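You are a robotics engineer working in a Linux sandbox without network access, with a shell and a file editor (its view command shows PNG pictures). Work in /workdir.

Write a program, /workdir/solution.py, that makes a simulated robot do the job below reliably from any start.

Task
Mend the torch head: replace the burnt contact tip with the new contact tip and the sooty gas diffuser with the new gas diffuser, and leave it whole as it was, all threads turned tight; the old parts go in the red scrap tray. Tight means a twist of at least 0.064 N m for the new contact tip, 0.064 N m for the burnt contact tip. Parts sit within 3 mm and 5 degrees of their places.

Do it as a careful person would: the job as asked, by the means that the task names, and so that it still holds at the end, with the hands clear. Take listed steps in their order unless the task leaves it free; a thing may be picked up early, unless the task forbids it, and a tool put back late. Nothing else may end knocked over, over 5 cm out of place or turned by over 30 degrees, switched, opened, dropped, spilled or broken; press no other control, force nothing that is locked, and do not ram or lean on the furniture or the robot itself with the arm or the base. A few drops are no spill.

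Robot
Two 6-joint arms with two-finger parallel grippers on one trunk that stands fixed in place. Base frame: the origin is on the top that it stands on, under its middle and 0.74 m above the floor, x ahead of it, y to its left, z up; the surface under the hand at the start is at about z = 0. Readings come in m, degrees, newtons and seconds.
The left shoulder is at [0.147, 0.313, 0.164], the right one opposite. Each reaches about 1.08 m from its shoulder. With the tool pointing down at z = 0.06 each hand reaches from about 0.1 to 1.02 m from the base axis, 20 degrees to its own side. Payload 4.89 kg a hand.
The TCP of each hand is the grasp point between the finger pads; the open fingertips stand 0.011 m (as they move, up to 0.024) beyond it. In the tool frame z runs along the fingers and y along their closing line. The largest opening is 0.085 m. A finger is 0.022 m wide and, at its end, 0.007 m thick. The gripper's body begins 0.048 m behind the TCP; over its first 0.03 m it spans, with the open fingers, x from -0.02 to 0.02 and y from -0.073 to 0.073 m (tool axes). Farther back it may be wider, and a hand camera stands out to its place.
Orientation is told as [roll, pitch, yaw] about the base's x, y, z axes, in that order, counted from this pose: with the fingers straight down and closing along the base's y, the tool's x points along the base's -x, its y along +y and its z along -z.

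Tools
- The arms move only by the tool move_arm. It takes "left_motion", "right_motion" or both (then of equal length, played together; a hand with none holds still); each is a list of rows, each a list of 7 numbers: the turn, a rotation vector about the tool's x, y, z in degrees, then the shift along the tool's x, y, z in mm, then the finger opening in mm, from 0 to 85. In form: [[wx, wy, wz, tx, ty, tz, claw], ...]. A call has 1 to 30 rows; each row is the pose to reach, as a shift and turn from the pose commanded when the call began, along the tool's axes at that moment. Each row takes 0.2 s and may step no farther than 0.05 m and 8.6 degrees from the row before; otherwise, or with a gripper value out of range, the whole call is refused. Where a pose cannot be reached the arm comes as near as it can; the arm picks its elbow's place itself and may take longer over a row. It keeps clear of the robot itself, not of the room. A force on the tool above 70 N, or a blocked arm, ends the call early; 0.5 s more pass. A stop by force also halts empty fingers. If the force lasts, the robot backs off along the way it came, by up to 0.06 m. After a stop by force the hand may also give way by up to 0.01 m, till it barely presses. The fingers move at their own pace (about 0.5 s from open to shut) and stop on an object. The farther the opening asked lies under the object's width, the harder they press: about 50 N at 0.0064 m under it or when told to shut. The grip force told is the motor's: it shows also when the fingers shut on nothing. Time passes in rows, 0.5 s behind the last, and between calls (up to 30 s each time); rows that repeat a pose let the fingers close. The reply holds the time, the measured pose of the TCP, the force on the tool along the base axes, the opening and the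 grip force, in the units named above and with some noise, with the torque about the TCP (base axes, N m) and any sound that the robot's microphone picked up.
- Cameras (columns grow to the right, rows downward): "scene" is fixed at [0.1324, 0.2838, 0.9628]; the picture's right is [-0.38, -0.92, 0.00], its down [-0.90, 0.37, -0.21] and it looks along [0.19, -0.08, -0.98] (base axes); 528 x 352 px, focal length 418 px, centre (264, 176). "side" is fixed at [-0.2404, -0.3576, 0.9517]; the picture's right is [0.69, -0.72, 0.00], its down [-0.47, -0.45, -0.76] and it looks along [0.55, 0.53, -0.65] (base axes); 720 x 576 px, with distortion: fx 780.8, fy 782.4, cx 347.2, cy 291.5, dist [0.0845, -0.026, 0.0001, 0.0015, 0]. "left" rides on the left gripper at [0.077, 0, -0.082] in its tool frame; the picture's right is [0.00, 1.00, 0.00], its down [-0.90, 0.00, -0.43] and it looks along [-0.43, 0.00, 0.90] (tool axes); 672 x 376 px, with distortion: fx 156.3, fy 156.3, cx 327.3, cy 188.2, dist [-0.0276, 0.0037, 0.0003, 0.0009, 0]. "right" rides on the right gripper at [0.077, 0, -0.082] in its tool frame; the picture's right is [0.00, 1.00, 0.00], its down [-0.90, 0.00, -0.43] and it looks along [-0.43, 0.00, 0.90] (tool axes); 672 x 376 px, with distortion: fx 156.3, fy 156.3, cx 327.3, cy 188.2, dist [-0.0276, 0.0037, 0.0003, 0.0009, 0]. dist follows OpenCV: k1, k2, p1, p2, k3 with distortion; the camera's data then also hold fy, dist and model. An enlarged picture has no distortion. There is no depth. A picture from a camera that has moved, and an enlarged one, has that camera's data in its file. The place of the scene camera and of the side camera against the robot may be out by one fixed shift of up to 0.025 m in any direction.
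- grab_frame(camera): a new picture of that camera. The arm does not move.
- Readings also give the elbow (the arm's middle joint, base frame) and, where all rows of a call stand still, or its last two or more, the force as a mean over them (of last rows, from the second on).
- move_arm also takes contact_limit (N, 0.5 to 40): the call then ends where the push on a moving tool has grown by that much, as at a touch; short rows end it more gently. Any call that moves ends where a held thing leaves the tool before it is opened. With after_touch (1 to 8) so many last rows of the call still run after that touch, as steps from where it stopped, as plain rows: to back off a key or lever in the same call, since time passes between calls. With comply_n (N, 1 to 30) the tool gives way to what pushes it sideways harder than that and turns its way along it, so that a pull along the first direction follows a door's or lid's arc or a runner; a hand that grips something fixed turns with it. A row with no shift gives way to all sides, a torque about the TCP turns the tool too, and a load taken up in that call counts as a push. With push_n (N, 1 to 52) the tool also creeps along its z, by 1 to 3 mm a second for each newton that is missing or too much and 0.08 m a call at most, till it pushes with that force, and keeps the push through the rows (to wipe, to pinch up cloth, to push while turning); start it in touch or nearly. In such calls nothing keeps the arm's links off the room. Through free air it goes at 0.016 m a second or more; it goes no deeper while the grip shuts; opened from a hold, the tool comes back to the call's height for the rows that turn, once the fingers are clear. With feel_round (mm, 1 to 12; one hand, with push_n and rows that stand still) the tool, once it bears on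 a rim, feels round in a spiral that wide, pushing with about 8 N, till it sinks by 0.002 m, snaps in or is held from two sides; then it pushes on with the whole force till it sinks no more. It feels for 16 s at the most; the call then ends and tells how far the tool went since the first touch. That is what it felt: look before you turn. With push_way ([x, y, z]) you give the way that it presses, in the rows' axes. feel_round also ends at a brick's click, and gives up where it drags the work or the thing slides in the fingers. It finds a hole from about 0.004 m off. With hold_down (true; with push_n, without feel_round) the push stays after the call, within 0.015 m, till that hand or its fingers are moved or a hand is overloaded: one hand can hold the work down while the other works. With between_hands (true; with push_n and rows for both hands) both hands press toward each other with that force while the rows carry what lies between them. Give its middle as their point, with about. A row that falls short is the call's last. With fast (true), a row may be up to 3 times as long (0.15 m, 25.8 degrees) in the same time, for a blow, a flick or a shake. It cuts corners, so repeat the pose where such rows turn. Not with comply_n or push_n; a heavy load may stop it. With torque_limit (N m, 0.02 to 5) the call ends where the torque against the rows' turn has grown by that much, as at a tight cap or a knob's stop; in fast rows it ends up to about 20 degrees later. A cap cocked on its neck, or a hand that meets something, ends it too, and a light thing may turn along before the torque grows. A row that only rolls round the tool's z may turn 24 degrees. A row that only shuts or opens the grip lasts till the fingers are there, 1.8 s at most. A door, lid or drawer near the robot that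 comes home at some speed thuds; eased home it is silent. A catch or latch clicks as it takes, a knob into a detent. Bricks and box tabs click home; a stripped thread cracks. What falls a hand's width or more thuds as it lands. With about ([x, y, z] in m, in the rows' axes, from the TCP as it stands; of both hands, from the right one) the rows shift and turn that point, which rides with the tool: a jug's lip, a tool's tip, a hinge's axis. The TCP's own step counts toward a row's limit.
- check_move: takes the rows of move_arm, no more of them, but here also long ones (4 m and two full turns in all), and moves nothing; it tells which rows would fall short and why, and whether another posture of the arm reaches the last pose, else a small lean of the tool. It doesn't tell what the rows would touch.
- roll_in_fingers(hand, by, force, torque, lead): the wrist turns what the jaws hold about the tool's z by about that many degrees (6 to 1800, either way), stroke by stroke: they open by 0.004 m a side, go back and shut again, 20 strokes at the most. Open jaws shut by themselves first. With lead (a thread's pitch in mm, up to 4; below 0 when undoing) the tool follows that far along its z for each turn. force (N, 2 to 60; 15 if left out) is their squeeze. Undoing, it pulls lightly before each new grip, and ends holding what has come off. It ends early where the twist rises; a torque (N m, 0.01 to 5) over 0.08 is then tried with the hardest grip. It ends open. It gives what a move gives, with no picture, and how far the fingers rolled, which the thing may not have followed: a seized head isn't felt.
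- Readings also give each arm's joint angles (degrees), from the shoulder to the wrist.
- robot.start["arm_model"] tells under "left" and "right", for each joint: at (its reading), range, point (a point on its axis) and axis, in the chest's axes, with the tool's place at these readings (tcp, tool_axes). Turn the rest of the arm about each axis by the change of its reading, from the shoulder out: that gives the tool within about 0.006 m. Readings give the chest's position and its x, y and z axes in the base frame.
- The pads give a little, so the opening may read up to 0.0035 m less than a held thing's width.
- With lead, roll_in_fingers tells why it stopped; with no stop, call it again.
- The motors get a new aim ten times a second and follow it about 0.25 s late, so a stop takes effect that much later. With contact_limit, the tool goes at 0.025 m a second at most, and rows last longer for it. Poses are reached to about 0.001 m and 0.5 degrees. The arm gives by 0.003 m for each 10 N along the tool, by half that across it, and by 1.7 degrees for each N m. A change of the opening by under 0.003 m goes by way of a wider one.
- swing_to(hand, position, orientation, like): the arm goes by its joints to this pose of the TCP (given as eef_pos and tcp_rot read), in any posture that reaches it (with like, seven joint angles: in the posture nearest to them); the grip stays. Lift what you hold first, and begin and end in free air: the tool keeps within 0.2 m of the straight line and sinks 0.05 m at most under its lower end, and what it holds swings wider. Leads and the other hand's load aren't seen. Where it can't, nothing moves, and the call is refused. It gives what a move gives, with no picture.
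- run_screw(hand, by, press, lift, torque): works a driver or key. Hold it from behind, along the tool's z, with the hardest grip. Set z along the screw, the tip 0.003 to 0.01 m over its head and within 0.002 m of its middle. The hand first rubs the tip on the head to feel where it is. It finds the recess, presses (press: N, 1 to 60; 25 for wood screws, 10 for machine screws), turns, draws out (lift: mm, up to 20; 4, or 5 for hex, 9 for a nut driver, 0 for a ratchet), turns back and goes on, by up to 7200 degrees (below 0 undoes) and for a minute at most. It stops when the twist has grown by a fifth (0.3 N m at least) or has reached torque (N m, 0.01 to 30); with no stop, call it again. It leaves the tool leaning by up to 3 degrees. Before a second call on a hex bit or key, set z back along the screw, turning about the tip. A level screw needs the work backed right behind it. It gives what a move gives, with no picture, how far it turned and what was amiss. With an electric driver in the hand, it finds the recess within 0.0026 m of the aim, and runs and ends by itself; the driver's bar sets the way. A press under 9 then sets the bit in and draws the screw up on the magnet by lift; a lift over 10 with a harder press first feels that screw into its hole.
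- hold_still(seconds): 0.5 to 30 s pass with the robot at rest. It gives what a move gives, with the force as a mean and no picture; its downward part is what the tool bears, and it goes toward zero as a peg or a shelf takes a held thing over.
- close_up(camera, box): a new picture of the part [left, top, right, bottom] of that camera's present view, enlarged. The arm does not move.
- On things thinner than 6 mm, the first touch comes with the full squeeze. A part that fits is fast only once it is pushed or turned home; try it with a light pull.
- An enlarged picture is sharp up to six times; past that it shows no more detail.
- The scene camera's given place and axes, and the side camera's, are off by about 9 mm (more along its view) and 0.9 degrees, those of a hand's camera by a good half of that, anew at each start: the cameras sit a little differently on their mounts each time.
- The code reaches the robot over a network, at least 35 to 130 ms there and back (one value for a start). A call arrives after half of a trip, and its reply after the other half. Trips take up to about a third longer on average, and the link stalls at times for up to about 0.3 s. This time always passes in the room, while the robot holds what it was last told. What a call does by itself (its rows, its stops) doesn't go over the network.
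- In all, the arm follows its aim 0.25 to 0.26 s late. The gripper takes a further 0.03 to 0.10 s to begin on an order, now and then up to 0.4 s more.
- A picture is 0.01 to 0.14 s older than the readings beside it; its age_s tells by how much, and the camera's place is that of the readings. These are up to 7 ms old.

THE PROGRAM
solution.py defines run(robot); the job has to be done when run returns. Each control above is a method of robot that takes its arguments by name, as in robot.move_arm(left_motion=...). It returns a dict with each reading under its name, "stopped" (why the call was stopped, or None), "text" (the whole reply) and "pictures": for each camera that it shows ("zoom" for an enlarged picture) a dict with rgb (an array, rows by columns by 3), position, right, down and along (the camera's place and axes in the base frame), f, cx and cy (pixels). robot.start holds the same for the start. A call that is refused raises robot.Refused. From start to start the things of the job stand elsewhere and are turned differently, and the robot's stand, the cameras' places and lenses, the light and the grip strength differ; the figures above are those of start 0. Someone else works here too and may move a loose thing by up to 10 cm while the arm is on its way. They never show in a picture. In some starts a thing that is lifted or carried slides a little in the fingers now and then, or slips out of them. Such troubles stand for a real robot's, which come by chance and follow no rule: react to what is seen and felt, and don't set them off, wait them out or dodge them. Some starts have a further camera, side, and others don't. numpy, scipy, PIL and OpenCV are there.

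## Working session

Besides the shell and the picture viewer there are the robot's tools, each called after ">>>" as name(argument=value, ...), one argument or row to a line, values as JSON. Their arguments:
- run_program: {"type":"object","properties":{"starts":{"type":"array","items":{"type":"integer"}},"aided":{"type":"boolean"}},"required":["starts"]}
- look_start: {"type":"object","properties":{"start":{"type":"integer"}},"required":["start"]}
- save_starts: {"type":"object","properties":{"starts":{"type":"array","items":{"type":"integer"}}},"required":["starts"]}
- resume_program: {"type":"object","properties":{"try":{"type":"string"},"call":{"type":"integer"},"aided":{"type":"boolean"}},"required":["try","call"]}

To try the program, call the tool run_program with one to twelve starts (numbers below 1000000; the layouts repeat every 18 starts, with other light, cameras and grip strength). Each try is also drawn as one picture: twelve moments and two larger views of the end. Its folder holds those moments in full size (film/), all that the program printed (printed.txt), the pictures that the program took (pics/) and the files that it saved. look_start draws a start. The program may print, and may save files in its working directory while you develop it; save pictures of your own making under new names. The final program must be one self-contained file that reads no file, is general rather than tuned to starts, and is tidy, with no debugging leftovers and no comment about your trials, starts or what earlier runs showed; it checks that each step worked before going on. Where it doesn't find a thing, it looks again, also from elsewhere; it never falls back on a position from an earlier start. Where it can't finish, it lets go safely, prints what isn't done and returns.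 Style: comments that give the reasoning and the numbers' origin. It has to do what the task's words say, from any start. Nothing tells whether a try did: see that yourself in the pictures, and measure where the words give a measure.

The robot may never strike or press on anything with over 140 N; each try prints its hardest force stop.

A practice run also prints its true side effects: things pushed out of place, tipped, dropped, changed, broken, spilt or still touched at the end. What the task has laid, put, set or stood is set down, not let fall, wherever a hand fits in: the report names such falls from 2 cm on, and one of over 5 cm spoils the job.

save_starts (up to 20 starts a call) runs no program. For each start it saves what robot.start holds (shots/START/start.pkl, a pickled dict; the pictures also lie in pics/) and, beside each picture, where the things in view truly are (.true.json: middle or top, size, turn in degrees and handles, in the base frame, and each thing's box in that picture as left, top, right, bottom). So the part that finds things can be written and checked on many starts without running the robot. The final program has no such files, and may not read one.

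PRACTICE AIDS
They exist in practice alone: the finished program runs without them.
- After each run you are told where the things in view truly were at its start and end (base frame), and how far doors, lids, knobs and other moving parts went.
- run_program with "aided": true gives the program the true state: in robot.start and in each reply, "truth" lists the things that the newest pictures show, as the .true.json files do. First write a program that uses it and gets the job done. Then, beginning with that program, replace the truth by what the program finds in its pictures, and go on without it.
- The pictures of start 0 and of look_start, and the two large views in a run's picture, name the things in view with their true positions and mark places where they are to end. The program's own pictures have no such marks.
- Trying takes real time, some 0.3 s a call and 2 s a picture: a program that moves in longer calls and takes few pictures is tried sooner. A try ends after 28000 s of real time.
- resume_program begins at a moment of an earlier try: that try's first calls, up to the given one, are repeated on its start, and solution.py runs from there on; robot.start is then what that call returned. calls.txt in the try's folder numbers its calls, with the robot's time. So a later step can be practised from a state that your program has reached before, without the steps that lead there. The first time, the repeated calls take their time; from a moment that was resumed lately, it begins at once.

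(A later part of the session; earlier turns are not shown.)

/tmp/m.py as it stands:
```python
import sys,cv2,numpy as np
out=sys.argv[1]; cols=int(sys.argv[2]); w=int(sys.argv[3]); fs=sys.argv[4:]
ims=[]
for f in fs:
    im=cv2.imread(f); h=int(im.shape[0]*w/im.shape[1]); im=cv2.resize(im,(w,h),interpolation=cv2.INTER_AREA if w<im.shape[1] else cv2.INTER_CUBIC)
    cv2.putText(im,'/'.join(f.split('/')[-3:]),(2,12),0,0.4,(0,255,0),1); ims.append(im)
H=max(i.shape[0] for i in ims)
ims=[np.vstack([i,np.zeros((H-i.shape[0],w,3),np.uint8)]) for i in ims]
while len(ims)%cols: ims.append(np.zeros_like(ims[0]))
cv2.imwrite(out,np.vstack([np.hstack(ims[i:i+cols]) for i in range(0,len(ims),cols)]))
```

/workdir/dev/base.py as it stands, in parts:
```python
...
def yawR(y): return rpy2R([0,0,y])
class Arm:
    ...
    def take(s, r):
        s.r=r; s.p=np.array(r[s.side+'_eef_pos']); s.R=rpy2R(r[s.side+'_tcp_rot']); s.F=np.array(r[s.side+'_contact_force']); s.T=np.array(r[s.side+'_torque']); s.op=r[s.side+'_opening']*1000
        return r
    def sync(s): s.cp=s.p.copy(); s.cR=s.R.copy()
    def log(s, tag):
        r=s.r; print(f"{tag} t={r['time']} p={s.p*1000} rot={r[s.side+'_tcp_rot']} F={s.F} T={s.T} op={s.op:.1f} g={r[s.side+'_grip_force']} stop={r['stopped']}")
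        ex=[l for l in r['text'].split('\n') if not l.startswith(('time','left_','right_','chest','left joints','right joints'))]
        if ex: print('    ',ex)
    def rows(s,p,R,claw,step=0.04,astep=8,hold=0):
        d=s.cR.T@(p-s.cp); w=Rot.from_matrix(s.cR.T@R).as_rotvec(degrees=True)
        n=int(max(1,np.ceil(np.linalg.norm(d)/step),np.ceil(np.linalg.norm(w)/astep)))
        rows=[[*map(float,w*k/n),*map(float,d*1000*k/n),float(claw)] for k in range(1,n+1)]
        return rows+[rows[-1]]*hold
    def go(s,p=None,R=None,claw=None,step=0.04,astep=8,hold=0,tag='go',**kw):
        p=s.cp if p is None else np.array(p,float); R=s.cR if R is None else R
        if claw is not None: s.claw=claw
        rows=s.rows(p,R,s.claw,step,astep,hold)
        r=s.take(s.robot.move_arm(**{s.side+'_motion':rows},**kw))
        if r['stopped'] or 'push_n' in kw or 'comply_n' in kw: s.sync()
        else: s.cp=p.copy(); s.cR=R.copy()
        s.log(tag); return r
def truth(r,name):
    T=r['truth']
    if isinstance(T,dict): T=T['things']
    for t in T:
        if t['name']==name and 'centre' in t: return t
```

```bash
cd /workdir; cat $(ls -d runs/* | tail -1)/printed.txt
```

```text
go t=1.7 p=[347.3 701.  399.8] rot=[-0.2, -0.1, 0.0] F=[-0.5  0.3  0.7] T=[-0.03 -0.01  0.04] op=85.4 g=0.1 stop=None
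0 first [ 0.31  0.16  0.64  0.08  0.05 -0.28] 3.9
   hold [ 0.51  0.26  0.94  0.08  0.05 -0.08]
   corr [ 0.11 -0.64  0.04  0.08  0.05 -0.08] cmd [-0.51 -0.26 -0.94] 5.8
   corr [-0.39  0.66  0.04  0.08  0.05 -0.08] cmd [-0.62  0.37 -0.98] 6.6
   corr [ 0.41  0.26 -1.06 -0.09 -0.41  0.42] cmd [-0.22 -0.29 -1.02] 7.4
   corr [ 0.11 -0.24  0.54  0.08  0.05 -0.08] cmd [-0.63 -0.56  0.03] 8.2
   corr [ 0.21 -0.04  0.44 -0.38  0.23 -0.08] cmd [-0.74 -0.32 -0.51] 9.0
   down [ 0.11 -0.14 -0.06 -0.38  0.23 -0.08]
   down [-1.09 -0.14  0.14 -0.38  0.23 -0.08]
   down [-0.69  0.56 -1.16 -0.38  0.23 -0.08]
1 first [ 0.85 -0.23  0.    0.09 -0.18  0.06] 16.5
   corr [-0.15  0.57  0.2  -0.22 -0.   -0.04] cmd [-0.85  0.23 -0.  ] 17.3
   corr [ 0.05 -1.13 -0.5   0.22  0.23 -0.04] cmd [-0.69 -0.35 -0.2 ] 18.1
   corr [-0.25  0.57  0.3  -0.04 -0.13 -0.04] cmd [-0.74  0.78  0.29] 19.0
   corr [-0.15  0.67  0.2   0.    0.   -0.04] cmd [-0.48  0.21 -0.01] 19.8
   corr [ 0.55 -0.63  0.2   0.    0.   -0.04] cmd [-0.33 -0.47 -0.21] 20.6
   down [-0.85 -1.03  1.1   0.05 -0.09 -0.04]
   down [-0.45 -0.23  0.2   0.    0.   -0.04]
   down [-1.05 -1.63  0.2   0.    0.   -0.04]
2 first [ 0.78 -0.42  0.55  0.14 -0.04 -0.13] 28.1
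   hold [ 0.98 -0.42  0.35  0.14 -0.04  0.07]
   corr [-0.62  0.18 -0.75  0.14 -0.04  0.07] cmd [-0.98  0.42 -0.35] 30.1
   corr [-0.62  0.38  1.05 -0.32  0.16  0.07] cmd [-0.35  0.24  0.4 ] 30.9
   corr [ 0.38 -0.22 -0.45  0.14 -0.04 -0.43] cmd [ 0.27 -0.13 -0.65] 31.7
   corr [ 0.58  0.28 -0.15  0.14 -0.04  0.07] cmd [-0.1   0.09 -0.2 ] 32.5
   corr [-0.02  0.88  1.05  0.14 -0.04  0.07] cmd [-0.68 -0.19 -0.04] 33.3
   down [-0.12  0.88  0.55  0.14 -0.04  0.07]
   down [ 0.68  0.18 -0.15  0.14 -0.04  0.07]
   down [-0.52 -0.02  0.65  0.14 -0.04  0.07]
3 first [ 0.02 -0.48 -0.78  0.08 -0.06  0.12] 40.3
   corr [ 0.52  0.82  0.82 -0.06 -0.08  0.12] cmd [-0.02  0.48  0.78] 41.0
   corr [-1.28 -0.38  0.42 -0.06 -0.08 -0.38] cmd [-0.54 -0.35 -0.04] 41.8
   corr [ 0.72  0.12 -0.38  0.17  0.37  0.12] cmd [ 0.74  0.03 -0.46] 42.6
   corr [ 0.52  0.02  0.42 -0.06 -0.08  0.12] cmd [ 0.02 -0.1  -0.08] 43.4
   corr [-0.18 -0.28  0.22 -0.06 -0.08  0.12] cmd [-0.5  -0.12 -0.5 ] 44.2
   down [ 0.12 -0.18 -0.48 -0.06 -0.08  0.12]
   down [-0.08 -0.18 -0.08 -0.06 -0.08  0.12]
   down [-0.68  0.42  0.12 -0.06 -0.08  0.12]
4 first [ 0.16  1.66  1.72 -0.11 -0.08  0.18] 50.3
   hold [ 0.26  1.56  1.72  0.18 -0.13  0.08]
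   corr [ 0.36 -0.34 -0.48  0.18 -0.13  0.08] cmd [-0.16 -0.94 -1.03] 52.2
   corr [ 0.06  0.16  0.02 -0.3   0.05  0.08] cmd [-0.38 -0.73 -0.74] 53.0
   corr [-0.14  0.06  0.12 -0.3   0.05  0.08] cmd [-0.42 -0.83 -0.75] 53.8
   corr [-0.64 -1.04 -0.28  0.18 -0.13 -0.42] cmd [-0.33 -0.87 -0.82] 54.6
   corr [-0.14  0.06 -0.08  0.18 -0.13  0.08] cmd [ 0.05 -0.24 -0.65] 55.4
   down [ 0.16 -0.44 -0.08  0.18 -0.13  0.08]
   down [-0.04 -1.14  0.12  0.18 -0.13  0.08]
   down [-0.04 -0.84  0.82  0.18 -0.13  0.08]
5 first [ 0.14 -0.28  2.76  0.13 -0.06  0.14] 62.0
   corr [ 0.54  0.12  0.66 -0.03  0.1   0.04] cmd [-0.08  0.17 -1.66] 62.8
   corr [ 0.34  0.12 -0.44 -0.03  0.1   0.04] cmd [-0.4   0.1  -2.06] 63.6
   corr [-0.46  0.32 -0.24 -0.03  0.1   0.04] cmd [-0.6   0.03 -1.79] 64.4
   corr [-0.46  0.32 -0.34 -0.03  0.1   0.04] cmd [-0.33 -0.16 -1.65] 65.2
   corr [ 0.54  0.12 -0.34 -0.03  0.1   0.04] cmd [-0.05 -0.35 -1.45] 66.0
   down [ 0.04 -0.28 -0.04 -0.03  0.1   0.04]
   down [ 1.14 -0.78 -0.34 -0.03  0.1   0.04]
   down [ 0.44 -0.48 -1.24 -0.03  0.1   0.04]
6 first [ 1.02 -0.    2.37  0.    0.   -0.  ] 72.5
   hold [ 0.72 -0.    2.47  0.12 -0.19 -0.  ]
   corr [ 0.62 -0.    0.77  0.12 -0.19 -0.  ] cmd [-0.43  0.   -1.48] 74.5
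   corr [-0.08  0.8  -0.43 -0.18  0.47 -0.  ] cmd [-0.81  0.   -1.94] 75.3
   corr [-0.18 -0.3  -0.13  0.2  -0.25 -0.1 ] cmd [-0.76 -0.47 -1.68] 76.1
   corr [-0.28 -0.4  -0.53 -0.36 -0.01 -0.1 ] cmd [-0.66 -0.29 -1.6 ] 76.8
   corr [-0.18 -0.6   0.47  0.38  0.23  0.  ] cmd [-0.49 -0.05 -1.28] 77.6
   down [-0.18 -0.1  -0.63  0.3   0.28  0.  ]
   down [ 0.22  0.4  -0.63  0.3   0.28  0.  ]
   down [ 0.22  0.5  -0.33  0.3   0.28  0.  ]
7 first [-0.01 -0.44  0.09 -0.14 -0.17 -0.27] 84.8
   corr [-0.01 -0.54  0.29 -0.05 -0.19 -0.07] cmd [ 0.01  0.26 -0.06] 85.5
   corr [ 0.59  0.36  0.29  0.07  0.29 -0.07] cmd [ 0.01  0.59 -0.23] 86.3
   corr [ 0.59  0.36  0.29  0.07  0.29 -0.07] cmd [-0.34  0.37 -0.41] 87.1
   corr [-0.91 -0.24 -0.61 -0.05 -0.19  0.43] cmd [-0.7   0.15 -0.58] 87.9
   corr [ 0.09  0.36 -0.41 -0.14 -0.17 -0.07] cmd [-0.15  0.29 -0.22] 88.7
   down [-0.71  0.76  0.89 -0.05 -0.19 -0.07]
   down [ 0.39  0.56  0.69 -0.05 -0.19 -0.07]
   down [-0.51  0.76  0.49 -0.05 -0.19 -0.07]
```

```bash
cd /workdir; python3 - <<'E'
s=open('dev/base.py').read()
s=s.replace("DOWN =","LOG=open('log.txt','w')\ndef print(*a):\n    LOG.write(' '.join(map(str,a))+'\\n'); LOG.flush()\nDOWN =",1)
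s=s.replace("def truth(","""    def settle(s,p,R=None,tol=0.0003,n=6,claw=None):
        p=np.array(p,float); R=s.cR if R is None else R
        lg=s.log; s.log=lambda t:None
        s.go(p,R,claw=claw)
        for j in range(n):
            e=p-s.p
            if np.linalg.norm(e[:2])<tol and abs(e[2])<0.001: break
            s.go(s.cp+0.6*e)
        s.log=lg; s.log(f'settled {j}')
    def dz(s,d,step=0.01,**kw): return s.go(s.cp+[0,0,d],step=step,**kw)
def truth(""")
open('dev/base.py','w').write(s)
E
cat > dev/e3.py <<'E'
def run(robot):
    L=Arm(robot,'left'); A=Arm(robot,'right')
    n=np.array(truth(robot.start,'shroud nozzle')['centre'])
    tr=np.array(truth(robot.start,'red scrap tray')['centre'])
    x,y=n[:2]
    def T(name):
        t=truth(robot.close_up(camera='right',box=[215,120,439,246]),name); print('TRUTH',t); return t
    r=L.go([0.35,0.70,0.40])
    A.go([x,y,0.25],yawR(0),claw=45)
    A.settle([x,y,0.150])
    A.go(claw=18,hold=2)
    T('shroud nozzle')
    A.dz(0.03,step=0.003); T('shroud nozzle')
    A.dz(0.07); T('shroud nozzle')
    P=np.array([0.40,0.0])
    A.go([*P,0.25]); A.go([*P,0.065])
    A.dz(-0.03,step=0.002,contact_limit=3,tag='touch')
    A.go(claw=45,hold=1); A.dz(0.2,step=0.04); T('shroud nozzle')
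    # diffuser
    A.go([x,y,0.25],claw=38)
    A.settle([x,y,0.157])
    A.go(claw=16,hold=2)
    A.dz(0.06,step=0.005); T('sooty gas diffuser')
    A.go([tr[0],tr[1]-0.02,0.22]); A.go([tr[0],tr[1]-0.02,0.045])
    A.dz(-0.03,step=0.002,contact_limit=3,tag='touch')
    A.go(claw=32,hold=1); A.dz(0.19,step=0.04); T('sooty gas diffuser')
    A.go([x,y,0.23],claw=30)
    A.settle([x,y,0.173])
    T('burnt contact tip')
    for k in range(5):
        A.take(robot.roll_in_fingers(hand='right',by=-360,force=25,lead=-1.25)); A.sync(); A.log('roll')
        T('burnt contact tip')
        if A.op<13: break
E
cat dev/base.py dev/e3.py > solution.py
```

```text
(no output)
```

>>> run_program(
  starts=[0],
  aided=true,
)

```text
start 0: the program ran to its end; ended at 211 s after 48 calls; force stops 0; side effects: tip worn is still touched; diffuser worn was dropped, not set down; picture: runs/005_start0/film.png
truly, at the start (base frame, m): new gas diffuser middle [0.444, 0.336, 0.014], turned 4.0 degrees; new contact tip middle [0.338, 0.11, 0.02], turned 30.0 degrees; shroud nozzle middle [0.385, 0.195, 0.143], turned -90.0 degrees; red scrap tray top [0.333, 0.404, 0.004], turned -107.0 degrees; red scrap tray middle [0.333, 0.404, 0.011], turned -107.0 degrees; wooden tip block middle [0.261, 0.062, 0.007], turned -53.0 degrees; torch leaflet middle [0.61, 0.214, 0.133], turned -90.0 degrees
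truly, at the end (base frame, m): new gas diffuser middle [0.444, 0.336, 0.014], turned 4.0 degrees; new contact tip middle [0.338, 0.11, 0.02], turned 30.0 degrees; shroud nozzle middle [0.401, 0.001, 0.038], turned -85.0 degrees; burnt contact tip middle [0.385, 0.195, 0.168], turned -51.0 degrees; sooty gas diffuser middle [0.334, 0.384, 0.018], turned -110.0 degrees; red scrap tray top [0.333, 0.404, 0.004], turned -107.0 degrees; torch leaflet middle [0.61, 0.214, 0.133], turned -90.0 degrees; wooden tip block middle [0.261, 0.062, 0.007], turned -53.0 degrees; red scrap tray middle [0.333, 0.404, 0.011], turned -107.0 degrees
```

```bash
cd /workdir; D=$(ls -d runs/* | tail -1); ls $D; cat $D/log.txt; tail -3 $D/calls.txt
```

```text
calls.txt
film
film.png
log.txt
pics
printed.txt
solution.py
go t=1.8 p=[347.7 700.9 400. ] rot=[-0.1, 0.0, 0.0] F=[ 0.7 -0.3  0.3] T=[-0.02  0.01  0.03] op=85.4 g=0.1 stop=None
go t=3.6 p=[386.1 194.5 249.2] rot=[-0.2, 0.0, 0.0] F=[ 0.5 -0.7 -1. ] T=[0.02 0.01 0.03] op=45.2 g=0.0 stop=None
settled 2 t=6.3 p=[385.2 194.8 149.6] rot=[0.0, 0.0, 0.0] F=[0.1 0.  0.3] T=[-0.01 -0.01 -0.01] op=45.2 g=0.1 stop=None
go t=7.7 p=[384.2 195.1 149.8] rot=[0.1, 0.1, 0.0] F=[-2.8 -0.3  1.2] T=[0.04 0.04 0.01] op=27.1 g=40.0 stop=None
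TRUTH {'name': 'shroud nozzle', 'centre': [0.385, 0.195, 0.143], 'size': [0.027, 0.027, 0.076], 'yaw': -90.0, 'tilt': 0, 'foot_top_z': [0.105, 0.181]}
go t=10.3 p=[384.6 195.5 180.1] rot=[0.0, 0.0, 0.0] F=[-0.5  0.8 -1.4] T=[0.03 0.03 0.02] op=27.1 g=40.5 stop=None
     ['heard: pop']
TRUTH {'name': 'shroud nozzle', 'centre': [0.385, 0.196, 0.173], 'size': [0.027, 0.027, 0.076], 'yaw': -90.0, 'tilt': 0, 'foot_top_z': [0.135, 0.212]}
go t=12.6 p=[385.2 194.8 249.7] rot=[0.0, 0.0, 0.0] F=[-0.5 -0.3 -0.9] T=[0. 0. 0.] op=27.1 g=40.3 stop=None
TRUTH {'name': 'shroud nozzle', 'centre': [0.386, 0.195, 0.243], 'size': [0.027, 0.027, 0.076], 'yaw': -90.0, 'tilt': 0, 'foot_top_z': [0.205, 0.281]}
go t=14.4 p=[401.1  -1.2 250. ] rot=[0.0, 0.1, 0.0] F=[-0.4 -0.2 -0.8] T=[ 0.    0.   -0.01] op=27.1 g=48.6 stop=None
go t=16.0 p=[400.1   0.4  65.2] rot=[0.1, 0.2, 0.1] F=[-0.2  0.5 -0.2] T=[ 0.01  0.01 -0.01] op=27.1 g=49.1 stop=None
touch t=18.9 p=[400.5   1.   45.6] rot=[0.0, 0.2, 0.1] F=[-0.2  0.9  0.2] T=[ 0.02  0.   -0.03] op=27.1 g=49.1 stop=stopped in row 12 (right hand): the force on the tool changed by as much as was asked; the commanded pose now lies on the row's line, as far along as the tool got
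     ["stopped in row 12 (right hand): the force on the tool changed by as much as was asked; the commanded pose now lies on the row's line, as far along as the tool got"]
go t=20.1 p=[400.5   1.   45.6] rot=[0.0, 0.2, 0.1] F=[ 0.4  0.  -0.6] T=[-0.01  0.    0.  ] op=45.3 g=0.1 stop=None
go t=21.7 p=[398.1  -1.6 247. ] rot=[0.1, 0.1, 0.1] F=[-0.7  1.1  0.3] T=[-0.01  0.01  0.  ] op=45.3 g=0.0 stop=None
TRUTH {'name': 'shroud nozzle', 'centre': [0.401, 0.001, 0.038], 'size': [0.027, 0.027, 0.076], 'yaw': -85.0, 'tilt': 0, 'foot_top_z': [0.0, 0.076]}
go t=23.4 p=[382.6 194.  251.5] rot=[-0.2, 0.1, 0.0] F=[ 0.3  1.4 -0.4] T=[-0.02 -0.02  0.02] op=38.1 g=0.1 stop=None
settled 3 t=26.9 p=[385.  195.3 157.1] rot=[0.0, 0.2, 0.1] F=[0.7 0.6 0.7] T=[-0.03 -0.02 -0.01] op=38.1 g=0.0 stop=None
go t=28.3 p=[385.1 195.3 157.1] rot=[0.0, 0.2, 0.1] F=[ 0.   0.7 -0.8] T=[ 0.   -0.04  0.  ] op=20.3 g=23.6 stop=None
go t=31.2 p=[384.9 195.3 217.6] rot=[0.1, 0.1, 0.1] F=[ 0.3 -0.7 -0.7] T=[-0.01 -0.03  0.  ] op=20.3 g=24.1 stop=None
TRUTH {'name': 'sooty gas diffuser', 'centre': [0.385, 0.195, 0.201], 'size': [0.02, 0.02, 0.028], 'yaw': -90.0, 'tilt': 0, 'foot_top_z': [0.187, 0.215]}
go t=32.9 p=[331.7 385.1 218.6] rot=[0.0, 0.1, 0.1] F=[0.6 0.1 0.3] T=[-0.02  0.02 -0.02] op=20.1 g=22.7 stop=None
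go t=33.9 p=[333.8 383.6 168.3] rot=[0.0, 0.2, 0.0] F=[-0.1  0.  -0.3] T=[ 0.03 -0.01  0.  ] op=20.1 g=22.7 stop=None
     ['right hand out of reach, approached as far as the arm can: row 2 (row 2: the arm would meet the other arm; short by 0.019 m and 0.0 degrees)']
touch t=34.9 p=[333.8 383.7 168.4] rot=[0.0, 0.2, 0.1] F=[ 0.2 -0.2 -1.1] T=[0.   0.03 0.  ] op=20.1 g=23.0 stop=None
     ['right hand out of reach, approached as far as the arm can: row 2 (row 2: the arm would meet the other arm; short by 0.004 m and 0.0 degrees)']
go t=36.1 p=[333.8 383.7 168.3] rot=[0.0, 0.2, 0.1] F=[-0.1 -0.1  0.2] T=[ 0.   -0.01  0.  ] op=31.8 g=0.0 stop=None
     ['heard: thud']
go t=37.3 p=[332.4 383.7 244. ] rot=[0.1, 0.1, 0.1] F=[ 0.2  0.3 -0.4] T=[ 0.04 -0.01  0.  ] op=31.8 g=0.1 stop=None
     ['right hand out of reach, approached as far as the arm can: row 3 (row 3: the arm would meet the other arm; short by 0.039 m and 0.0 degrees)']
TRUTH {'name': 'sooty gas diffuser', 'centre': [0.334, 0.384, 0.018], 'size': [0.02, 0.02, 0.028], 'yaw': -110.0, 'tilt': 0, 'foot_top_z': [0.004, 0.032]}
go t=39.0 p=[384.1 194.4 267.1] rot=[0.3, 0.2, 0.1] F=[-0.4  0.7  0.3] T=[0.03 0.03 0.  ] op=30.3 g=0.1 stop=None
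settled 4 t=43.2 p=[385.2 194.8 173.7] rot=[0.0, 0.2, 0.0] F=[ 0.5 -0.6  0.2] T=[0.   0.04 0.  ] op=30.3 g=0.0 stop=None
TRUTH {'name': 'burnt contact tip', 'centre': [0.385, 0.195, 0.157], 'size': [0.012, 0.012, 0.04], 'yaw': -90.0, 'tilt': 0, 'foot_top_z': [0.137, 0.177]}
roll t=67.0 p=[384.8 195.1 175.3] rot=[0.0, -0.3, 179.9] F=[ 0.2  0.1 -0.2] T=[-0.02  0.   -0.02] op=18.3 g=0.0 stop=None
     ['fingers rolled: -360.0', 'strokes: 3']
TRUTH {'name': 'burnt contact tip', 'centre': [0.385, 0.195, 0.159], 'size': [0.012, 0.012, 0.04], 'yaw': -90.0, 'tilt': 0, 'foot_top_z': [0.139, 0.179]}
roll t=99.0 p=[384.8 195.1 176.1] rot=[0.5, -0.2, 179.8] F=[-0.6  0.6  1.1] T=[-0.03 -0.01  0.01] op=18.3 g=0.1 stop=None
     ['fingers rolled: -360.0', 'strokes: 3']
TRUTH {'name': 'burnt contact tip', 'centre': [0.385, 0.195, 0.16], 'size': [0.012, 0.012, 0.04], 'yaw': -91.0, 'tilt': 0, 'foot_top_z': [0.14, 0.18]}
roll t=130.3 p=[385.5 194.8 177.2] rot=[0.3, 0.1, 179.7] F=[ 0.  -0.7 -0.8] T=[ 0.   -0.01  0.  ] op=18.3 g=0.1 stop=None
     ['fingers rolled: -360.0', 'strokes: 3']
TRUTH {'name': 'burnt contact tip', 'centre': [0.385, 0.195, 0.162], 'size': [0.012, 0.012, 0.04], 'yaw': -91.0, 'tilt': 0, 'foot_top_z': [0.142, 0.182]}
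roll t=161.6 p=[385.4 195.  178.5] rot=[0.0, 0.4, 179.3] F=[-0.2 -0.5 -0.6] T=[0.01 0.02 0.01] op=18.3 g=0.1 stop=None
     ['fingers rolled: -360.0', 'strokes: 3']
TRUTH {'name': 'burnt contact tip', 'centre': [0.385, 0.195, 0.163], 'size': [0.012, 0.012, 0.04], 'yaw': -92.0, 'tilt': 0, 'foot_top_z': [0.143, 0.183]}
roll t=210.5 p=[384.7 195.3 184.3] rot=[0.4, 0.0, -52.5] F=[ 0.5  0.4 -1.1] T=[-0.04  0.04  0.02] op=12.4 g=50.2 stop=it has come off its thread and is still held
     ['fingers rolled: -360.0', 'strokes: 5', 'stopped: it has come off its thread and is still held']
TRUTH {'name': 'burnt contact tip', 'centre': [0.385, 0.195, 0.168], 'size': [0.012, 0.012, 0.04], 'yaw': -51.0, 'tilt': 0, 'foot_top_z': [0.148, 0.188]}
46 161.7 s close_up
47 210.5 s roll_in_fingers
48 210.6 s close_up
```

```bash
cd /workdir; cat > dev/e4.py <<'E'
def run(robot):
    A=Arm(robot,'right'); A.claw=4
    x,y=0.385,0.195
    def T(name):
        t=truth(robot.close_up(camera='right',box=[215,120,439,246]),name); print('TRUTH',t); return t
    A.dz(0.04,step=0.02)
    robot.close_up(camera='side',box=[305,285,425,405])
    robot.close_up(camera='right',box=[271,135,383,198])
    A.go([0.3,-0.05,0.23],yawR(0)); A.go([0.3,-0.05,0.05])
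    A.dz(-0.03,step=0.002,contact_limit=3,tag='touch')
    A.go(claw=30,hold=1); A.dz(0.07,step=0.04); T('burnt contact tip')
    A.go([0.338,0.11,0.08])
    robot.close_up(camera='right',box=[271,150,383,213])
    A.settle([0.338,0.11,0.036])
    A.go(claw=7,hold=2)
    A.dz(0.17,step=0.03); T('new contact tip')
    robot.close_up(camera='right',box=[271,180,383,243])
    A.go([x,y,0.205]); A.settle([x,y,0.19])
    robot.close_up(camera='right',box=[271,180,383,243])
    A.dz(-0.02,step=0.001,contact_limit=3,tag='touch'); T('new contact tip')
    A.go(hold=3)
    A.take(robot.roll_in_fingers(hand='right',by=360,force=25,lead=1.5)); A.sync(); A.log('roll'); T('new contact tip')
    A.take(robot.roll_in_fingers(hand='right',by=1800,force=25,lead=1.5,torque=0.12)); A.sync(); A.log('roll'); T('new contact tip')
E
cat dev/base.py dev/e4.py > solution.py
```

```text
(no output)
```

>>> resume_program(
  try="005_start0",
  call=48,
  aided=true,
)

```text
start 0: the program ran to its end; ended at 249 s after 38 calls; force stops 0; side effects: diffuser worn was dropped, not set down; picture: runs/006_start0/film.png
truly, at the start (base frame, m): new gas diffuser middle [0.444, 0.336, 0.014], turned 4.0 degrees; new contact tip middle [0.338, 0.11, 0.02], turned 30.0 degrees; shroud nozzle middle [0.385, 0.195, 0.143], turned -90.0 degrees; red scrap tray top [0.333, 0.404, 0.004], turned -107.0 degrees; red scrap tray middle [0.333, 0.404, 0.011], turned -107.0 degrees; wooden tip block middle [0.261, 0.062, 0.007], turned -53.0 degrees; torch leaflet middle [0.61, 0.214, 0.133], turned -90.0 degrees
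truly, at the end (base frame, m): new gas diffuser middle [0.444, 0.336, 0.014], turned 4.0 degrees; new contact tip middle [0.338, 0.113, 0.02], turned 15.0 degrees; shroud nozzle middle [0.401, 0.001, 0.038], turned -85.0 degrees; burnt contact tip middle [0.3, -0.05, 0.02], turned -12.0 degrees; sooty gas diffuser middle [0.333, 0.384, 0.018], turned -116.0 degrees; red scrap tray top [0.333, 0.404, 0.004], turned -107.0 degrees; torch leaflet middle [0.61, 0.214, 0.133], turned -90.0 degrees; wooden tip block middle [0.261, 0.062, 0.007], turned -53.0 degrees; red scrap tray middle [0.333, 0.404, 0.011], turned -107.0 degrees
```

```bash
cd /workdir; D=$(ls -d runs/* | tail -1); cat $D/log.txt | cut -c1-250; tail -3 $D/calls.txt; ls $D/pics/*.png
```

```text
go t=211.7 p=[385.2 195.5 226. ] rot=[0.7, -0.4, -2.0] F=[-0.1 -0.2 -0.1] T=[-0.01  0.    0.  ] op=11.7 g=50.0 stop=None
go t=213.9 p=[299.1 -51.3 232.3] rot=[0.1, 0.1, 0.0] F=[0.5 0.1 0. ] T=[ 0.   -0.01  0.  ] op=11.7 g=49.4 stop=None
go t=215.5 p=[300.3 -49.6  52.7] rot=[0.2, 0.1, 0.1] F=[ 0.1 -0.4  0.1] T=[ 0.    0.   -0.01] op=11.7 g=49.7 stop=None
touch t=217.8 p=[300.  -50.3  38. ] rot=[0.1, 0.1, 0.1] F=[-0.3  0.  -0.5] T=[ 0.02 -0.01 -0.02] op=11.7 g=49.6 stop=stopped in row 8 (right hand): the force on the tool changed by as much as was asked; the commanded pose now lies on the row's line, 
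     ["stopped in row 8 (right hand): the force on the tool changed by as much as was asked; the commanded pose now lies on the row's line, as far along as the tool got"]
go t=218.9 p=[300.  -50.3  38. ] rot=[0.1, 0.1, 0.1] F=[0.4 0.3 0.1] T=[-0.01  0.03  0.02] op=30.4 g=0.0 stop=None
go t=219.9 p=[299.1 -49.8 105.9] rot=[0.2, 0.1, 0.0] F=[-0.1 -0.2 -0.5] T=[ 0.05 -0.01  0.02] op=30.4 g=0.1 stop=None
TRUTH {'name': 'burnt contact tip', 'centre': [0.3, -0.05, 0.02], 'size': [0.012, 0.012, 0.04], 'yaw': -12.0, 'tilt': 0, 'foot_top_z': [0.0, 0.04]}
go t=221.7 p=[339.6 111.1  78.7] rot=[0.0, 0.2, 0.1] F=[-0.3  0.1  0.9] T=[ 0.01 -0.01 -0.02] op=30.4 g=0.1 stop=None
settled 5 t=227.6 p=[338.4 110.   35.9] rot=[0.1, 0.1, 0.0] F=[ 1.4 -0.4 -0.4] T=[-0.02  0.02  0.02] op=30.4 g=0.1 stop=None
go t=229.0 p=[338.3 110.   35.7] rot=[0.1, 0.1, 0.1] F=[0.  0.3 0. ] T=[-0.01  0.    0.03] op=12.0 g=25.8 stop=None
go t=231.5 p=[337.7 112.8 204.3] rot=[0.0, 0.0, 0.1] F=[ 0.3  0.2 -0.4] T=[ 0.   -0.01  0.05] op=7.2 g=0.0 stop=stopped in row 6 (right hand): the held thing left the tool; the commanded pose is now the measured one
     ['stopped in row 6 (right hand): the held thing left the tool; the commanded pose is now the measured one']
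TRUTH {'name': 'new contact tip', 'centre': [0.338, 0.113, 0.02], 'size': [0.012, 0.012, 0.04], 'yaw': 15.0, 'tilt': 0, 'foot_top_z': [0.0, 0.04]}
go t=232.9 p=[385.9 194.9 203.2] rot=[-0.2, 0.1, 0.1] F=[ 0.5  0.3 -0.3] T=[0.03 0.05 0.02] op=7.2 g=0.1 stop=None
settled 5 t=238.3 p=[384.2 194.8 190.2] rot=[0.0, 0.0, 0.1] F=[0.2 0.6 0.3] T=[ 0.   -0.01  0.  ] op=7.2 g=0.1 stop=None
touch t=243.0 p=[384.2 195.9 170.5] rot=[0.0, 0.0, 0.1] F=[ 0.1  0.3 -0.2] T=[-0.01  0.03 -0.01] op=7.2 g=0.1 stop=None
TRUTH {'name': 'new contact tip', 'centre': [0.338, 0.113, 0.02], 'size': [0.012, 0.012, 0.04], 'yaw': 15.0, 'tilt': 0, 'foot_top_z': [0.0, 0.04]}
go t=244.5 p=[384.3 195.9 170.6] rot=[0.0, 0.0, 0.1] F=[0.2 0.5 0.6] T=[-0.01 -0.01  0.01] op=7.2 g=0.0 stop=None
roll t=246.6 p=[384.2 195.9 170.1] rot=[0.0, 0.0, 0.1] F=[ 0.2 -1.   0.4] T=[0.   0.   0.01] op=0.0 g=38.0 stop=the jaws are shut, and hold nothing
     ['fingers rolled: 0.0', 'strokes: 0', 'stopped: the jaws are shut, and hold nothing']
TRUTH {'name': 'new contact tip', 'centre': [0.338, 0.113, 0.02], 'size': [0.012, 0.012, 0.04], 'yaw': 15.0, 'tilt': 0, 'foot_top_z': [0.0, 0.04]}
roll t=248.7 p=[384.2 195.9 170.1] rot=[0.0, 0.0, 0.1] F=[-0.4  1.  -0.4] T=[ 0.01 -0.01 -0.01] op=0.0 g=38.2 stop=the jaws are shut, and hold nothing
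     ['fingers rolled: 0.0', 'strokes: 0', 'stopped: the jaws are shut, and hold nothing']
TRUTH {'name': 'new contact tip', 'centre': [0.338, 0.113, 0.02], 'size': [0.012, 0.012, 0.04], 'yaw': 15.0, 'tilt': 0, 'foot_top_z': [0.0, 0.04]}
84 246.6 s close_up
85 248.7 s roll_in_fingers
86 248.8 s close_up
runs/006_start0/pics/061_zoom.png
runs/006_start0/pics/063_zoom.png
runs/006_start0/pics/064_zoom.png
runs/006_start0/pics/070_zoom.png
runs/006_start0/pics/073_zoom.png
runs/006_start0/pics/083_zoom.png
runs/006_start0/pics/084_zoom.png
runs/006_start0/pics/094_zoom.png
runs/006_start0/pics/096_zoom.png
runs/006_start0/pics/100_zoom.png
runs/006_start0/pics/102_zoom.png
```

```bash
cd /workdir; D=runs/006_start0; python3 /tmp/m.py /tmp/v/a.png 3 520 $D/pics/061_zoom.png $D/pics/063_zoom.png $D/pics/073_zoom.png $D/pics/084_zoom.png $D/pics/094_zoom.png $D/pics/096_zoom.png; ls $D/film; cat $D/calls.txt | tail -40 | tr '\n' ';'
```

```text
00_0s.png
01_6s.png
02_19s.png
03_25s.png
04_37s.png
05_42s.png
06_98s.png
07_130s.png
08_210s.png
09_222s.png
10_247s.png
11_249s.png
47 210.5 s roll_in_fingers;48 210.5 s close_up;49 211.7 s move_arm;50 211.8 s close_up;51 211.9 s close_up;52 213.9 s move_arm;53 215.5 s move_arm;54 217.8 s move_arm;55 218.9 s move_arm;56 219.9 s move_arm;57 220.0 s close_up;58 221.7 s move_arm;59 221.8 s close_up;60 222.8 s move_arm;61 223.7 s move_arm;62 224.5 s move_arm;63 225.2 s move_arm;64 226.0 s move_arm;65 226.8 s move_arm;66 227.6 s move_arm;67 229.0 s move_arm;68 231.5 s move_arm;69 231.6 s close_up;70 231.7 s close_up;71 232.9 s move_arm;72 233.6 s move_arm;73 234.4 s move_arm;74 235.2 s move_arm;75 236.0 s move_arm;76 236.8 s move_arm;77 237.6 s move_arm;78 238.3 s move_arm;79 238.4 s close_up;80 243.0 s move_arm;81 243.1 s close_up;82 244.5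 s move_arm;83 246.6 s roll_in_fingers;84 246.6 s close_up;85 248.7 s roll_in_fingers;86 248.8 s close_up;
```

View /tmp/v/a.png

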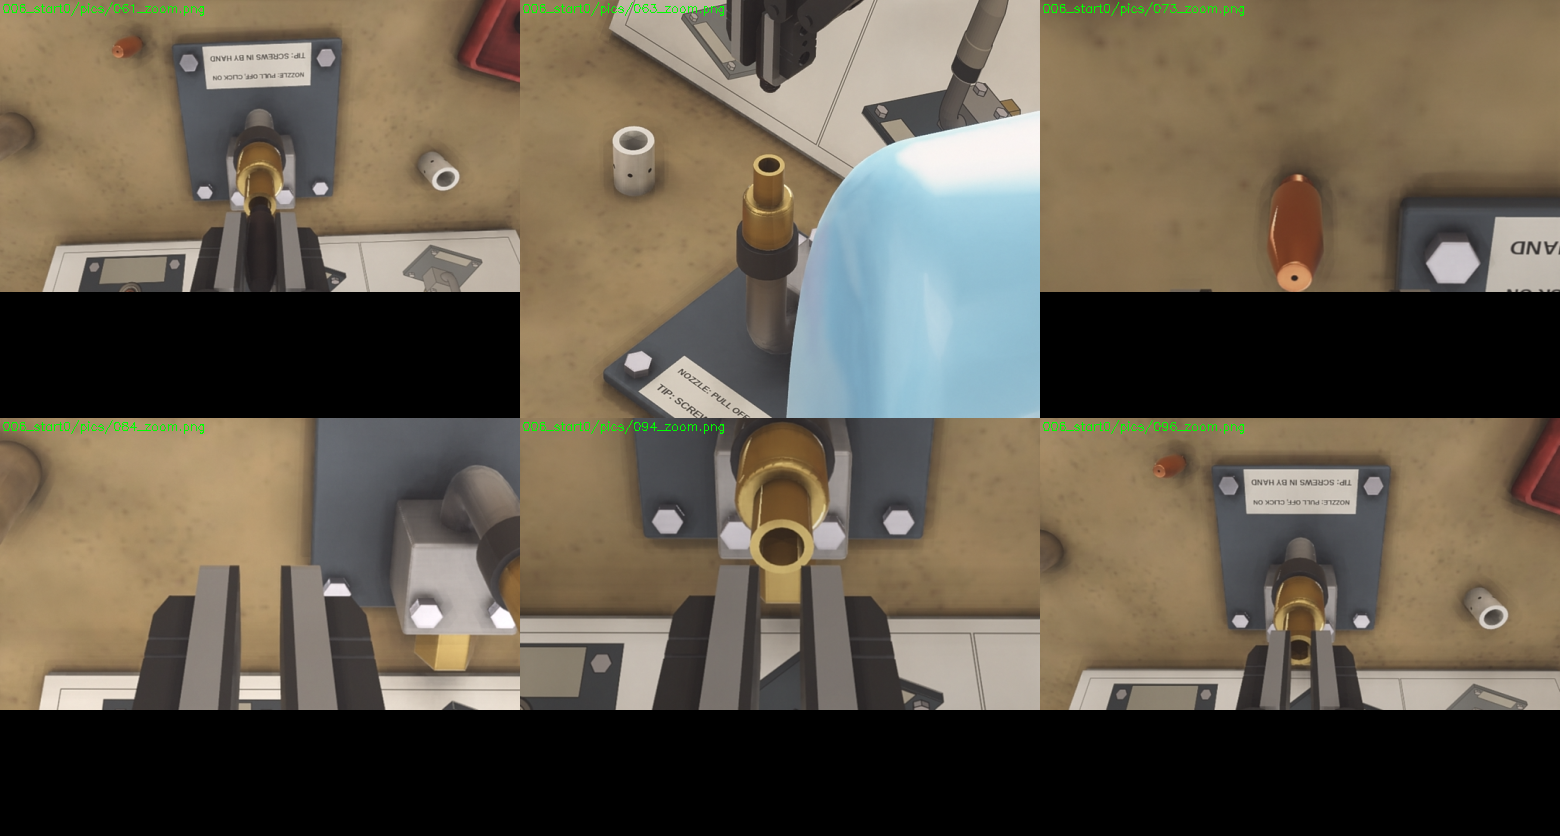

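```bash
cd /workdir; cat > dev/e5.py <<'E'
def run(robot):
    A=Arm(robot,'right'); A.claw=7
    x,y=0.385,0.195
    def T(name):
        t=truth(robot.close_up(camera='right',box=[215,150,439,276]),name); print('TRUTH',t); return t
    for k in range(3):
        T('new contact tip')
        for d in [0.003,0.005,0.01,0.02,0.04]:
            r=A.dz(d,step=0.01); T('new contact tip')
            if A.op<10: break
        if A.op>10: break
        t=T('new contact tip')['centre']
        A.go([t[0],t[1],0.08],claw=30)
        A.settle([t[0],t[1],0.036]); A.go(claw=5,hold=2)
    A.go([A.cp[0],A.cp[1],0.205])
    A.go([x,y,0.205]); A.settle([x,y,0.19])
    robot.close_up(camera='right',box=[271,180,383,243])
    A.dz(-0.02,step=0.001,contact_limit=3,tag='touch'); T('new contact tip')
    A.go(hold=3)
    A.take(robot.roll_in_fingers(hand='right',by=360,force=25,lead=1.5)); A.sync(); A.log('roll'); T('new contact tip')
    A.take(robot.roll_in_fingers(hand='right',by=1800,force=25,lead=1.5,torque=0.12)); A.sync(); A.log('roll'); T('new contact tip')
E
cat dev/base.py dev/e5.py > solution.py
```

```text
(no output)
```

>>> resume_program(
  try="006_start0",
  call=67,
  aided=true,
)

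```text
start 0: the program ran to its end; ended at 331 s after 24 calls; force stops 0; side effects: diffuser worn was dropped, not set down; picture: runs/007_start0/film.png
truly, at the start (base frame, m): new gas diffuser middle [0.444, 0.336, 0.014], turned 4.0 degrees; new contact tip middle [0.338, 0.11, 0.02], turned 30.0 degrees; shroud nozzle middle [0.385, 0.195, 0.143], turned -90.0 degrees; red scrap tray top [0.333, 0.404, 0.004], turned -107.0 degrees; red scrap tray middle [0.333, 0.404, 0.011], turned -107.0 degrees; wooden tip block middle [0.261, 0.062, 0.007], turned -53.0 degrees; torch leaflet middle [0.61, 0.214, 0.133], turned -90.0 degrees
truly, at the end (base frame, m): new gas diffuser middle [0.444, 0.336, 0.014], turned 4.0 degrees; new contact tip middle [0.385, 0.195, 0.157], turned 123.0 degrees; shroud nozzle middle [0.401, 0.001, 0.038], turned -85.0 degrees; burnt contact tip middle [0.3, -0.05, 0.02], turned -9.0 degrees; sooty gas diffuser middle [0.333, 0.384, 0.018], turned -116.0 degrees; red scrap tray top [0.333, 0.404, 0.004], turned -107.0 degrees; torch leaflet middle [0.61, 0.214, 0.133], turned -90.0 degrees; wooden tip block middle [0.261, 0.062, 0.007], turned -53.0 degrees; red scrap tray middle [0.333, 0.404, 0.011], turned -107.0 degrees
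```

```bash
cd /workdir; D=$(ls -d runs/* | tail -1); cat $D/log.txt | cut -c1-220; tail -3 $D/calls.txt
```

```text
TRUTH {'name': 'new contact tip', 'centre': [0.338, 0.11, 0.02], 'size': [0.012, 0.012, 0.04], 'yaw': 30.0, 'tilt': 0, 'foot_top_z': [0.0, 0.04]}
go t=229.8 p=[337.4 109.7  37.8] rot=[0.1, 0.1, 0.1] F=[-0.4 -0.1 -0.3] T=[ 0.01  0.01 -0.01] op=12.0 g=25.8 stop=None
TRUTH {'name': 'new contact tip', 'centre': [0.338, 0.11, 0.022], 'size': [0.012, 0.012, 0.04], 'yaw': 30.0, 'tilt': 0, 'foot_top_z': [0.002, 0.042]}
go t=230.7 p=[337.4 109.8  42.9] rot=[0.1, 0.1, 0.1] F=[0.5 0.3 0.1] T=[-0.01 -0.01  0.  ] op=12.0 g=25.0 stop=None
TRUTH {'name': 'new contact tip', 'centre': [0.338, 0.11, 0.027], 'size': [0.012, 0.012, 0.04], 'yaw': 30.0, 'tilt': 0, 'foot_top_z': [0.007, 0.047]}
go t=231.8 p=[337.8 110.5  53.4] rot=[0.1, 0.1, 0.1] F=[-0.2 -0.2 -0.7] T=[-0.01  0.01 -0.02] op=12.0 g=25.3 stop=None
TRUTH {'name': 'new contact tip', 'centre': [0.339, 0.11, 0.038], 'size': [0.012, 0.012, 0.04], 'yaw': 30.0, 'tilt': 0, 'foot_top_z': [0.018, 0.058]}
go t=233.0 p=[337.7 110.2  73.7] rot=[0.1, 0.1, 0.0] F=[ 0.2  0.1 -0.5] T=[-0.02  0.   -0.01] op=12.0 g=25.6 stop=None
TRUTH {'name': 'new contact tip', 'centre': [0.338, 0.11, 0.058], 'size': [0.012, 0.012, 0.04], 'yaw': 30.0, 'tilt': 0, 'foot_top_z': [0.038, 0.078]}
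go t=234.7 p=[336.5 109.7 114. ] rot=[0.2, 0.1, 0.0] F=[-0.2 -0.3 -0.8] T=[ 0.06 -0.02  0.02] op=12.0 g=25.1 stop=None
TRUTH {'name': 'new contact tip', 'centre': [0.337, 0.11, 0.098], 'size': [0.012, 0.012, 0.04], 'yaw': 30.0, 'tilt': 0, 'foot_top_z': [0.078, 0.119]}
go t=235.9 p=[337.6 109.9 205.4] rot=[0.2, 0.1, 0.0] F=[-0.3  0.1  0.4] T=[ 0.   -0.01 -0.02] op=12.0 g=25.2 stop=None
go t=237.1 p=[384.7 195.7 203.7] rot=[-0.1, 0.2, 0.1] F=[-0.9 -0.3 -0.4] T=[ 0.   -0.01  0.03] op=12.0 g=25.7 stop=None
settled 2 t=239.5 p=[385.2 195.2 190.2] rot=[0.1, 0.1, 0.1] F=[ 0.4  0.  -0.9] T=[ 0.01  0.   -0.07] op=12.0 g=25.3 stop=None
touch t=242.6 p=[384.8 195.  179.3] rot=[0.0, 0.1, 0.0] F=[ 0.  -2.5 -1.7] T=[-0.09 -0.06 -0.03] op=12.0 g=25.3 stop=stopped in row 12 (right hand): the force on the tool changed by as much as was asked; the commanded po
     ["stopped in row 12 (right hand): the force on the tool changed by as much as was asked; the commanded pose now lies on the row's line, as far along as the tool got"]
TRUTH {'name': 'new contact tip', 'centre': [0.385, 0.195, 0.163], 'size': [0.012, 0.012, 0.04], 'yaw': 37.0, 'tilt': 0, 'foot_top_z': [0.143, 0.183]}
go t=244.1 p=[384.8 195.1 179.2] rot=[-0.1, 0.2, 0.0] F=[-0.5 -3.3 -1.7] T=[-0.1  -0.03 -0.05] op=12.0 g=24.8 stop=None
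roll t=270.9 p=[384.8 195.  177.6] rot=[0.0, 0.0, 0.4] F=[-0.1  0.6 -0.1] T=[ 0.   -0.01  0.  ] op=18.4 g=0.0 stop=None
     ['fingers rolled: 360.0', 'strokes: 4']
TRUTH {'name': 'new contact tip', 'centre': [0.385, 0.195, 0.162], 'size': [0.012, 0.012, 0.04], 'yaw': 41.0, 'tilt': 0, 'foot_top_z': [0.142, 0.182]}
roll t=331.0 p=[384.8 194.7 174. ] rot=[0.2, -0.2, -100.3] F=[ 0.3  0.7 -0.1] T=[ 0.01 -0.01  0.01] op=18.4 g=0.1 stop=None
     ['fingers rolled: 1000.0', 'strokes: 7']
TRUTH {'name': 'new contact tip', 'centre': [0.385, 0.195, 0.157], 'size': [0.012, 0.012, 0.04], 'yaw': 123.0, 'tilt': 0, 'foot_top_z': [0.137, 0.177]}
89 271.0 s close_up
90 331.0 s roll_in_fingers
91 331.1 s close_up
```

```bash
cd /workdir; cat > dev/e6.py <<'E'
def run(robot):
    A=Arm(robot,'right'); A.claw=20
    x,y=0.385,0.195
    def T(name):
        t=truth(robot.close_up(camera='right',box=[215,150,439,276]),name); print('TRUTH',t['centre'],t['yaw'],t['tilt']); return t
    def roll(d,claw=None,hold=0,step=24,**kw):
        if claw is not None: A.claw=claw
        n=int(np.ceil(abs(d)/step)); rows=[[0,0,d*k/n,0,0,0,A.claw] for k in range(1,n+1)]; rows+=[rows[-1]]*hold
        r=A.take(robot.move_arm(right_motion=rows,**kw)); A.sync(); A.log(f'roll {d}'); print('    ',r["right_joint angles"][-1])
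    roll(-180)
    A.go(claw=4,hold=2)
    roll(180,torque_limit=0.06,step=10); T('new contact tip')
    A.go(hold=4)
    for k in range(8):
        roll(3,hold=4)
        if k%4==3: T('new contact tip')
    A.go(claw=30,hold=1); A.dz(0.06,step=0.03)
    P=[0.444,0.336]
    A.go([*P,0.23],yawR(0),claw=40); A.go([*P,0.06]); A.settle([*P,0.03]); A.go(claw=14,hold=2)
    A.dz(0.03); A.dz(0.165,step=0.04); T('new gas diffuser')
    A.go([x,y,0.225]); A.settle([x,y,0.212])
    A.dz(-0.03,step=0.002,contact_limit=3,tag='touch'); T('new gas diffuser')
    A.dz(-0.03,step=0.002,contact_limit=5,tag='touch'); T('new gas diffuser')
    A.go(claw=36,hold=1); A.dz(0.08,step=0.03); T('new gas diffuser')
    P=[0.401,0.001]
    A.go([*P,0.23],yawR(0),claw=45); A.go([*P,0.11]); A.settle([*P,0.045]); A.go(claw=18,hold=2)
    A.dz(0.03); A.dz(0.165,step=0.04); T('shroud nozzle')
    A.go([x,y,0.24]); A.settle([x,y,0.228])
    A.dz(-0.05,step=0.002,contact_limit=3,tag='touch'); T('shroud nozzle')
    for k in range(4):
        A.dz(-0.03,step=0.002,contact_limit=8,tag='touch'); T('shroud nozzle')
        if A.F[2]>25: break
    A.go(claw=45,hold=1); A.dz(0.08,step=0.03); T('shroud nozzle')
E
cat dev/base.py dev/e6.py > solution.py
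```

```text
(no output)
```

>>> resume_program(
  try="007_start0",
  call=91,
  aided=true,
)

```text
start 0: the program ran to its end; ended at 411 s after 71 calls; force stops 0; side effects: diffuser worn was dropped, not set down; picture: runs/008_start0/film.png
truly, at the start (base frame, m): new gas diffuser middle [0.444, 0.336, 0.014], turned 4.0 degrees; new contact tip middle [0.338, 0.11, 0.02], turned 30.0 degrees; shroud nozzle middle [0.385, 0.195, 0.143], turned -90.0 degrees; red scrap tray top [0.333, 0.404, 0.004], turned -107.0 degrees; red scrap tray middle [0.333, 0.404, 0.011], turned -107.0 degrees; wooden tip block middle [0.261, 0.062, 0.007], turned -53.0 degrees; torch leaflet middle [0.61, 0.214, 0.133], turned -90.0 degrees
truly, at the end (base frame, m): new gas diffuser middle [0.384, 0.196, 0.159], turned 6.0 degrees; shroud nozzle middle [0.383, 0.196, 0.165], turned -84.0 degrees; burnt contact tip middle [0.3, -0.05, 0.02], turned -9.0 degrees; sooty gas diffuser middle [0.333, 0.384, 0.018], turned -116.0 degrees; red scrap tray top [0.333, 0.404, 0.004], turned -107.0 degrees; torch leaflet middle [0.61, 0.214, 0.133], turned -90.0 degrees; wooden tip block middle [0.261, 0.062, 0.007], turned -53.0 degrees; red scrap tray middle [0.333, 0.404, 0.011], turned -107.0 degrees
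```

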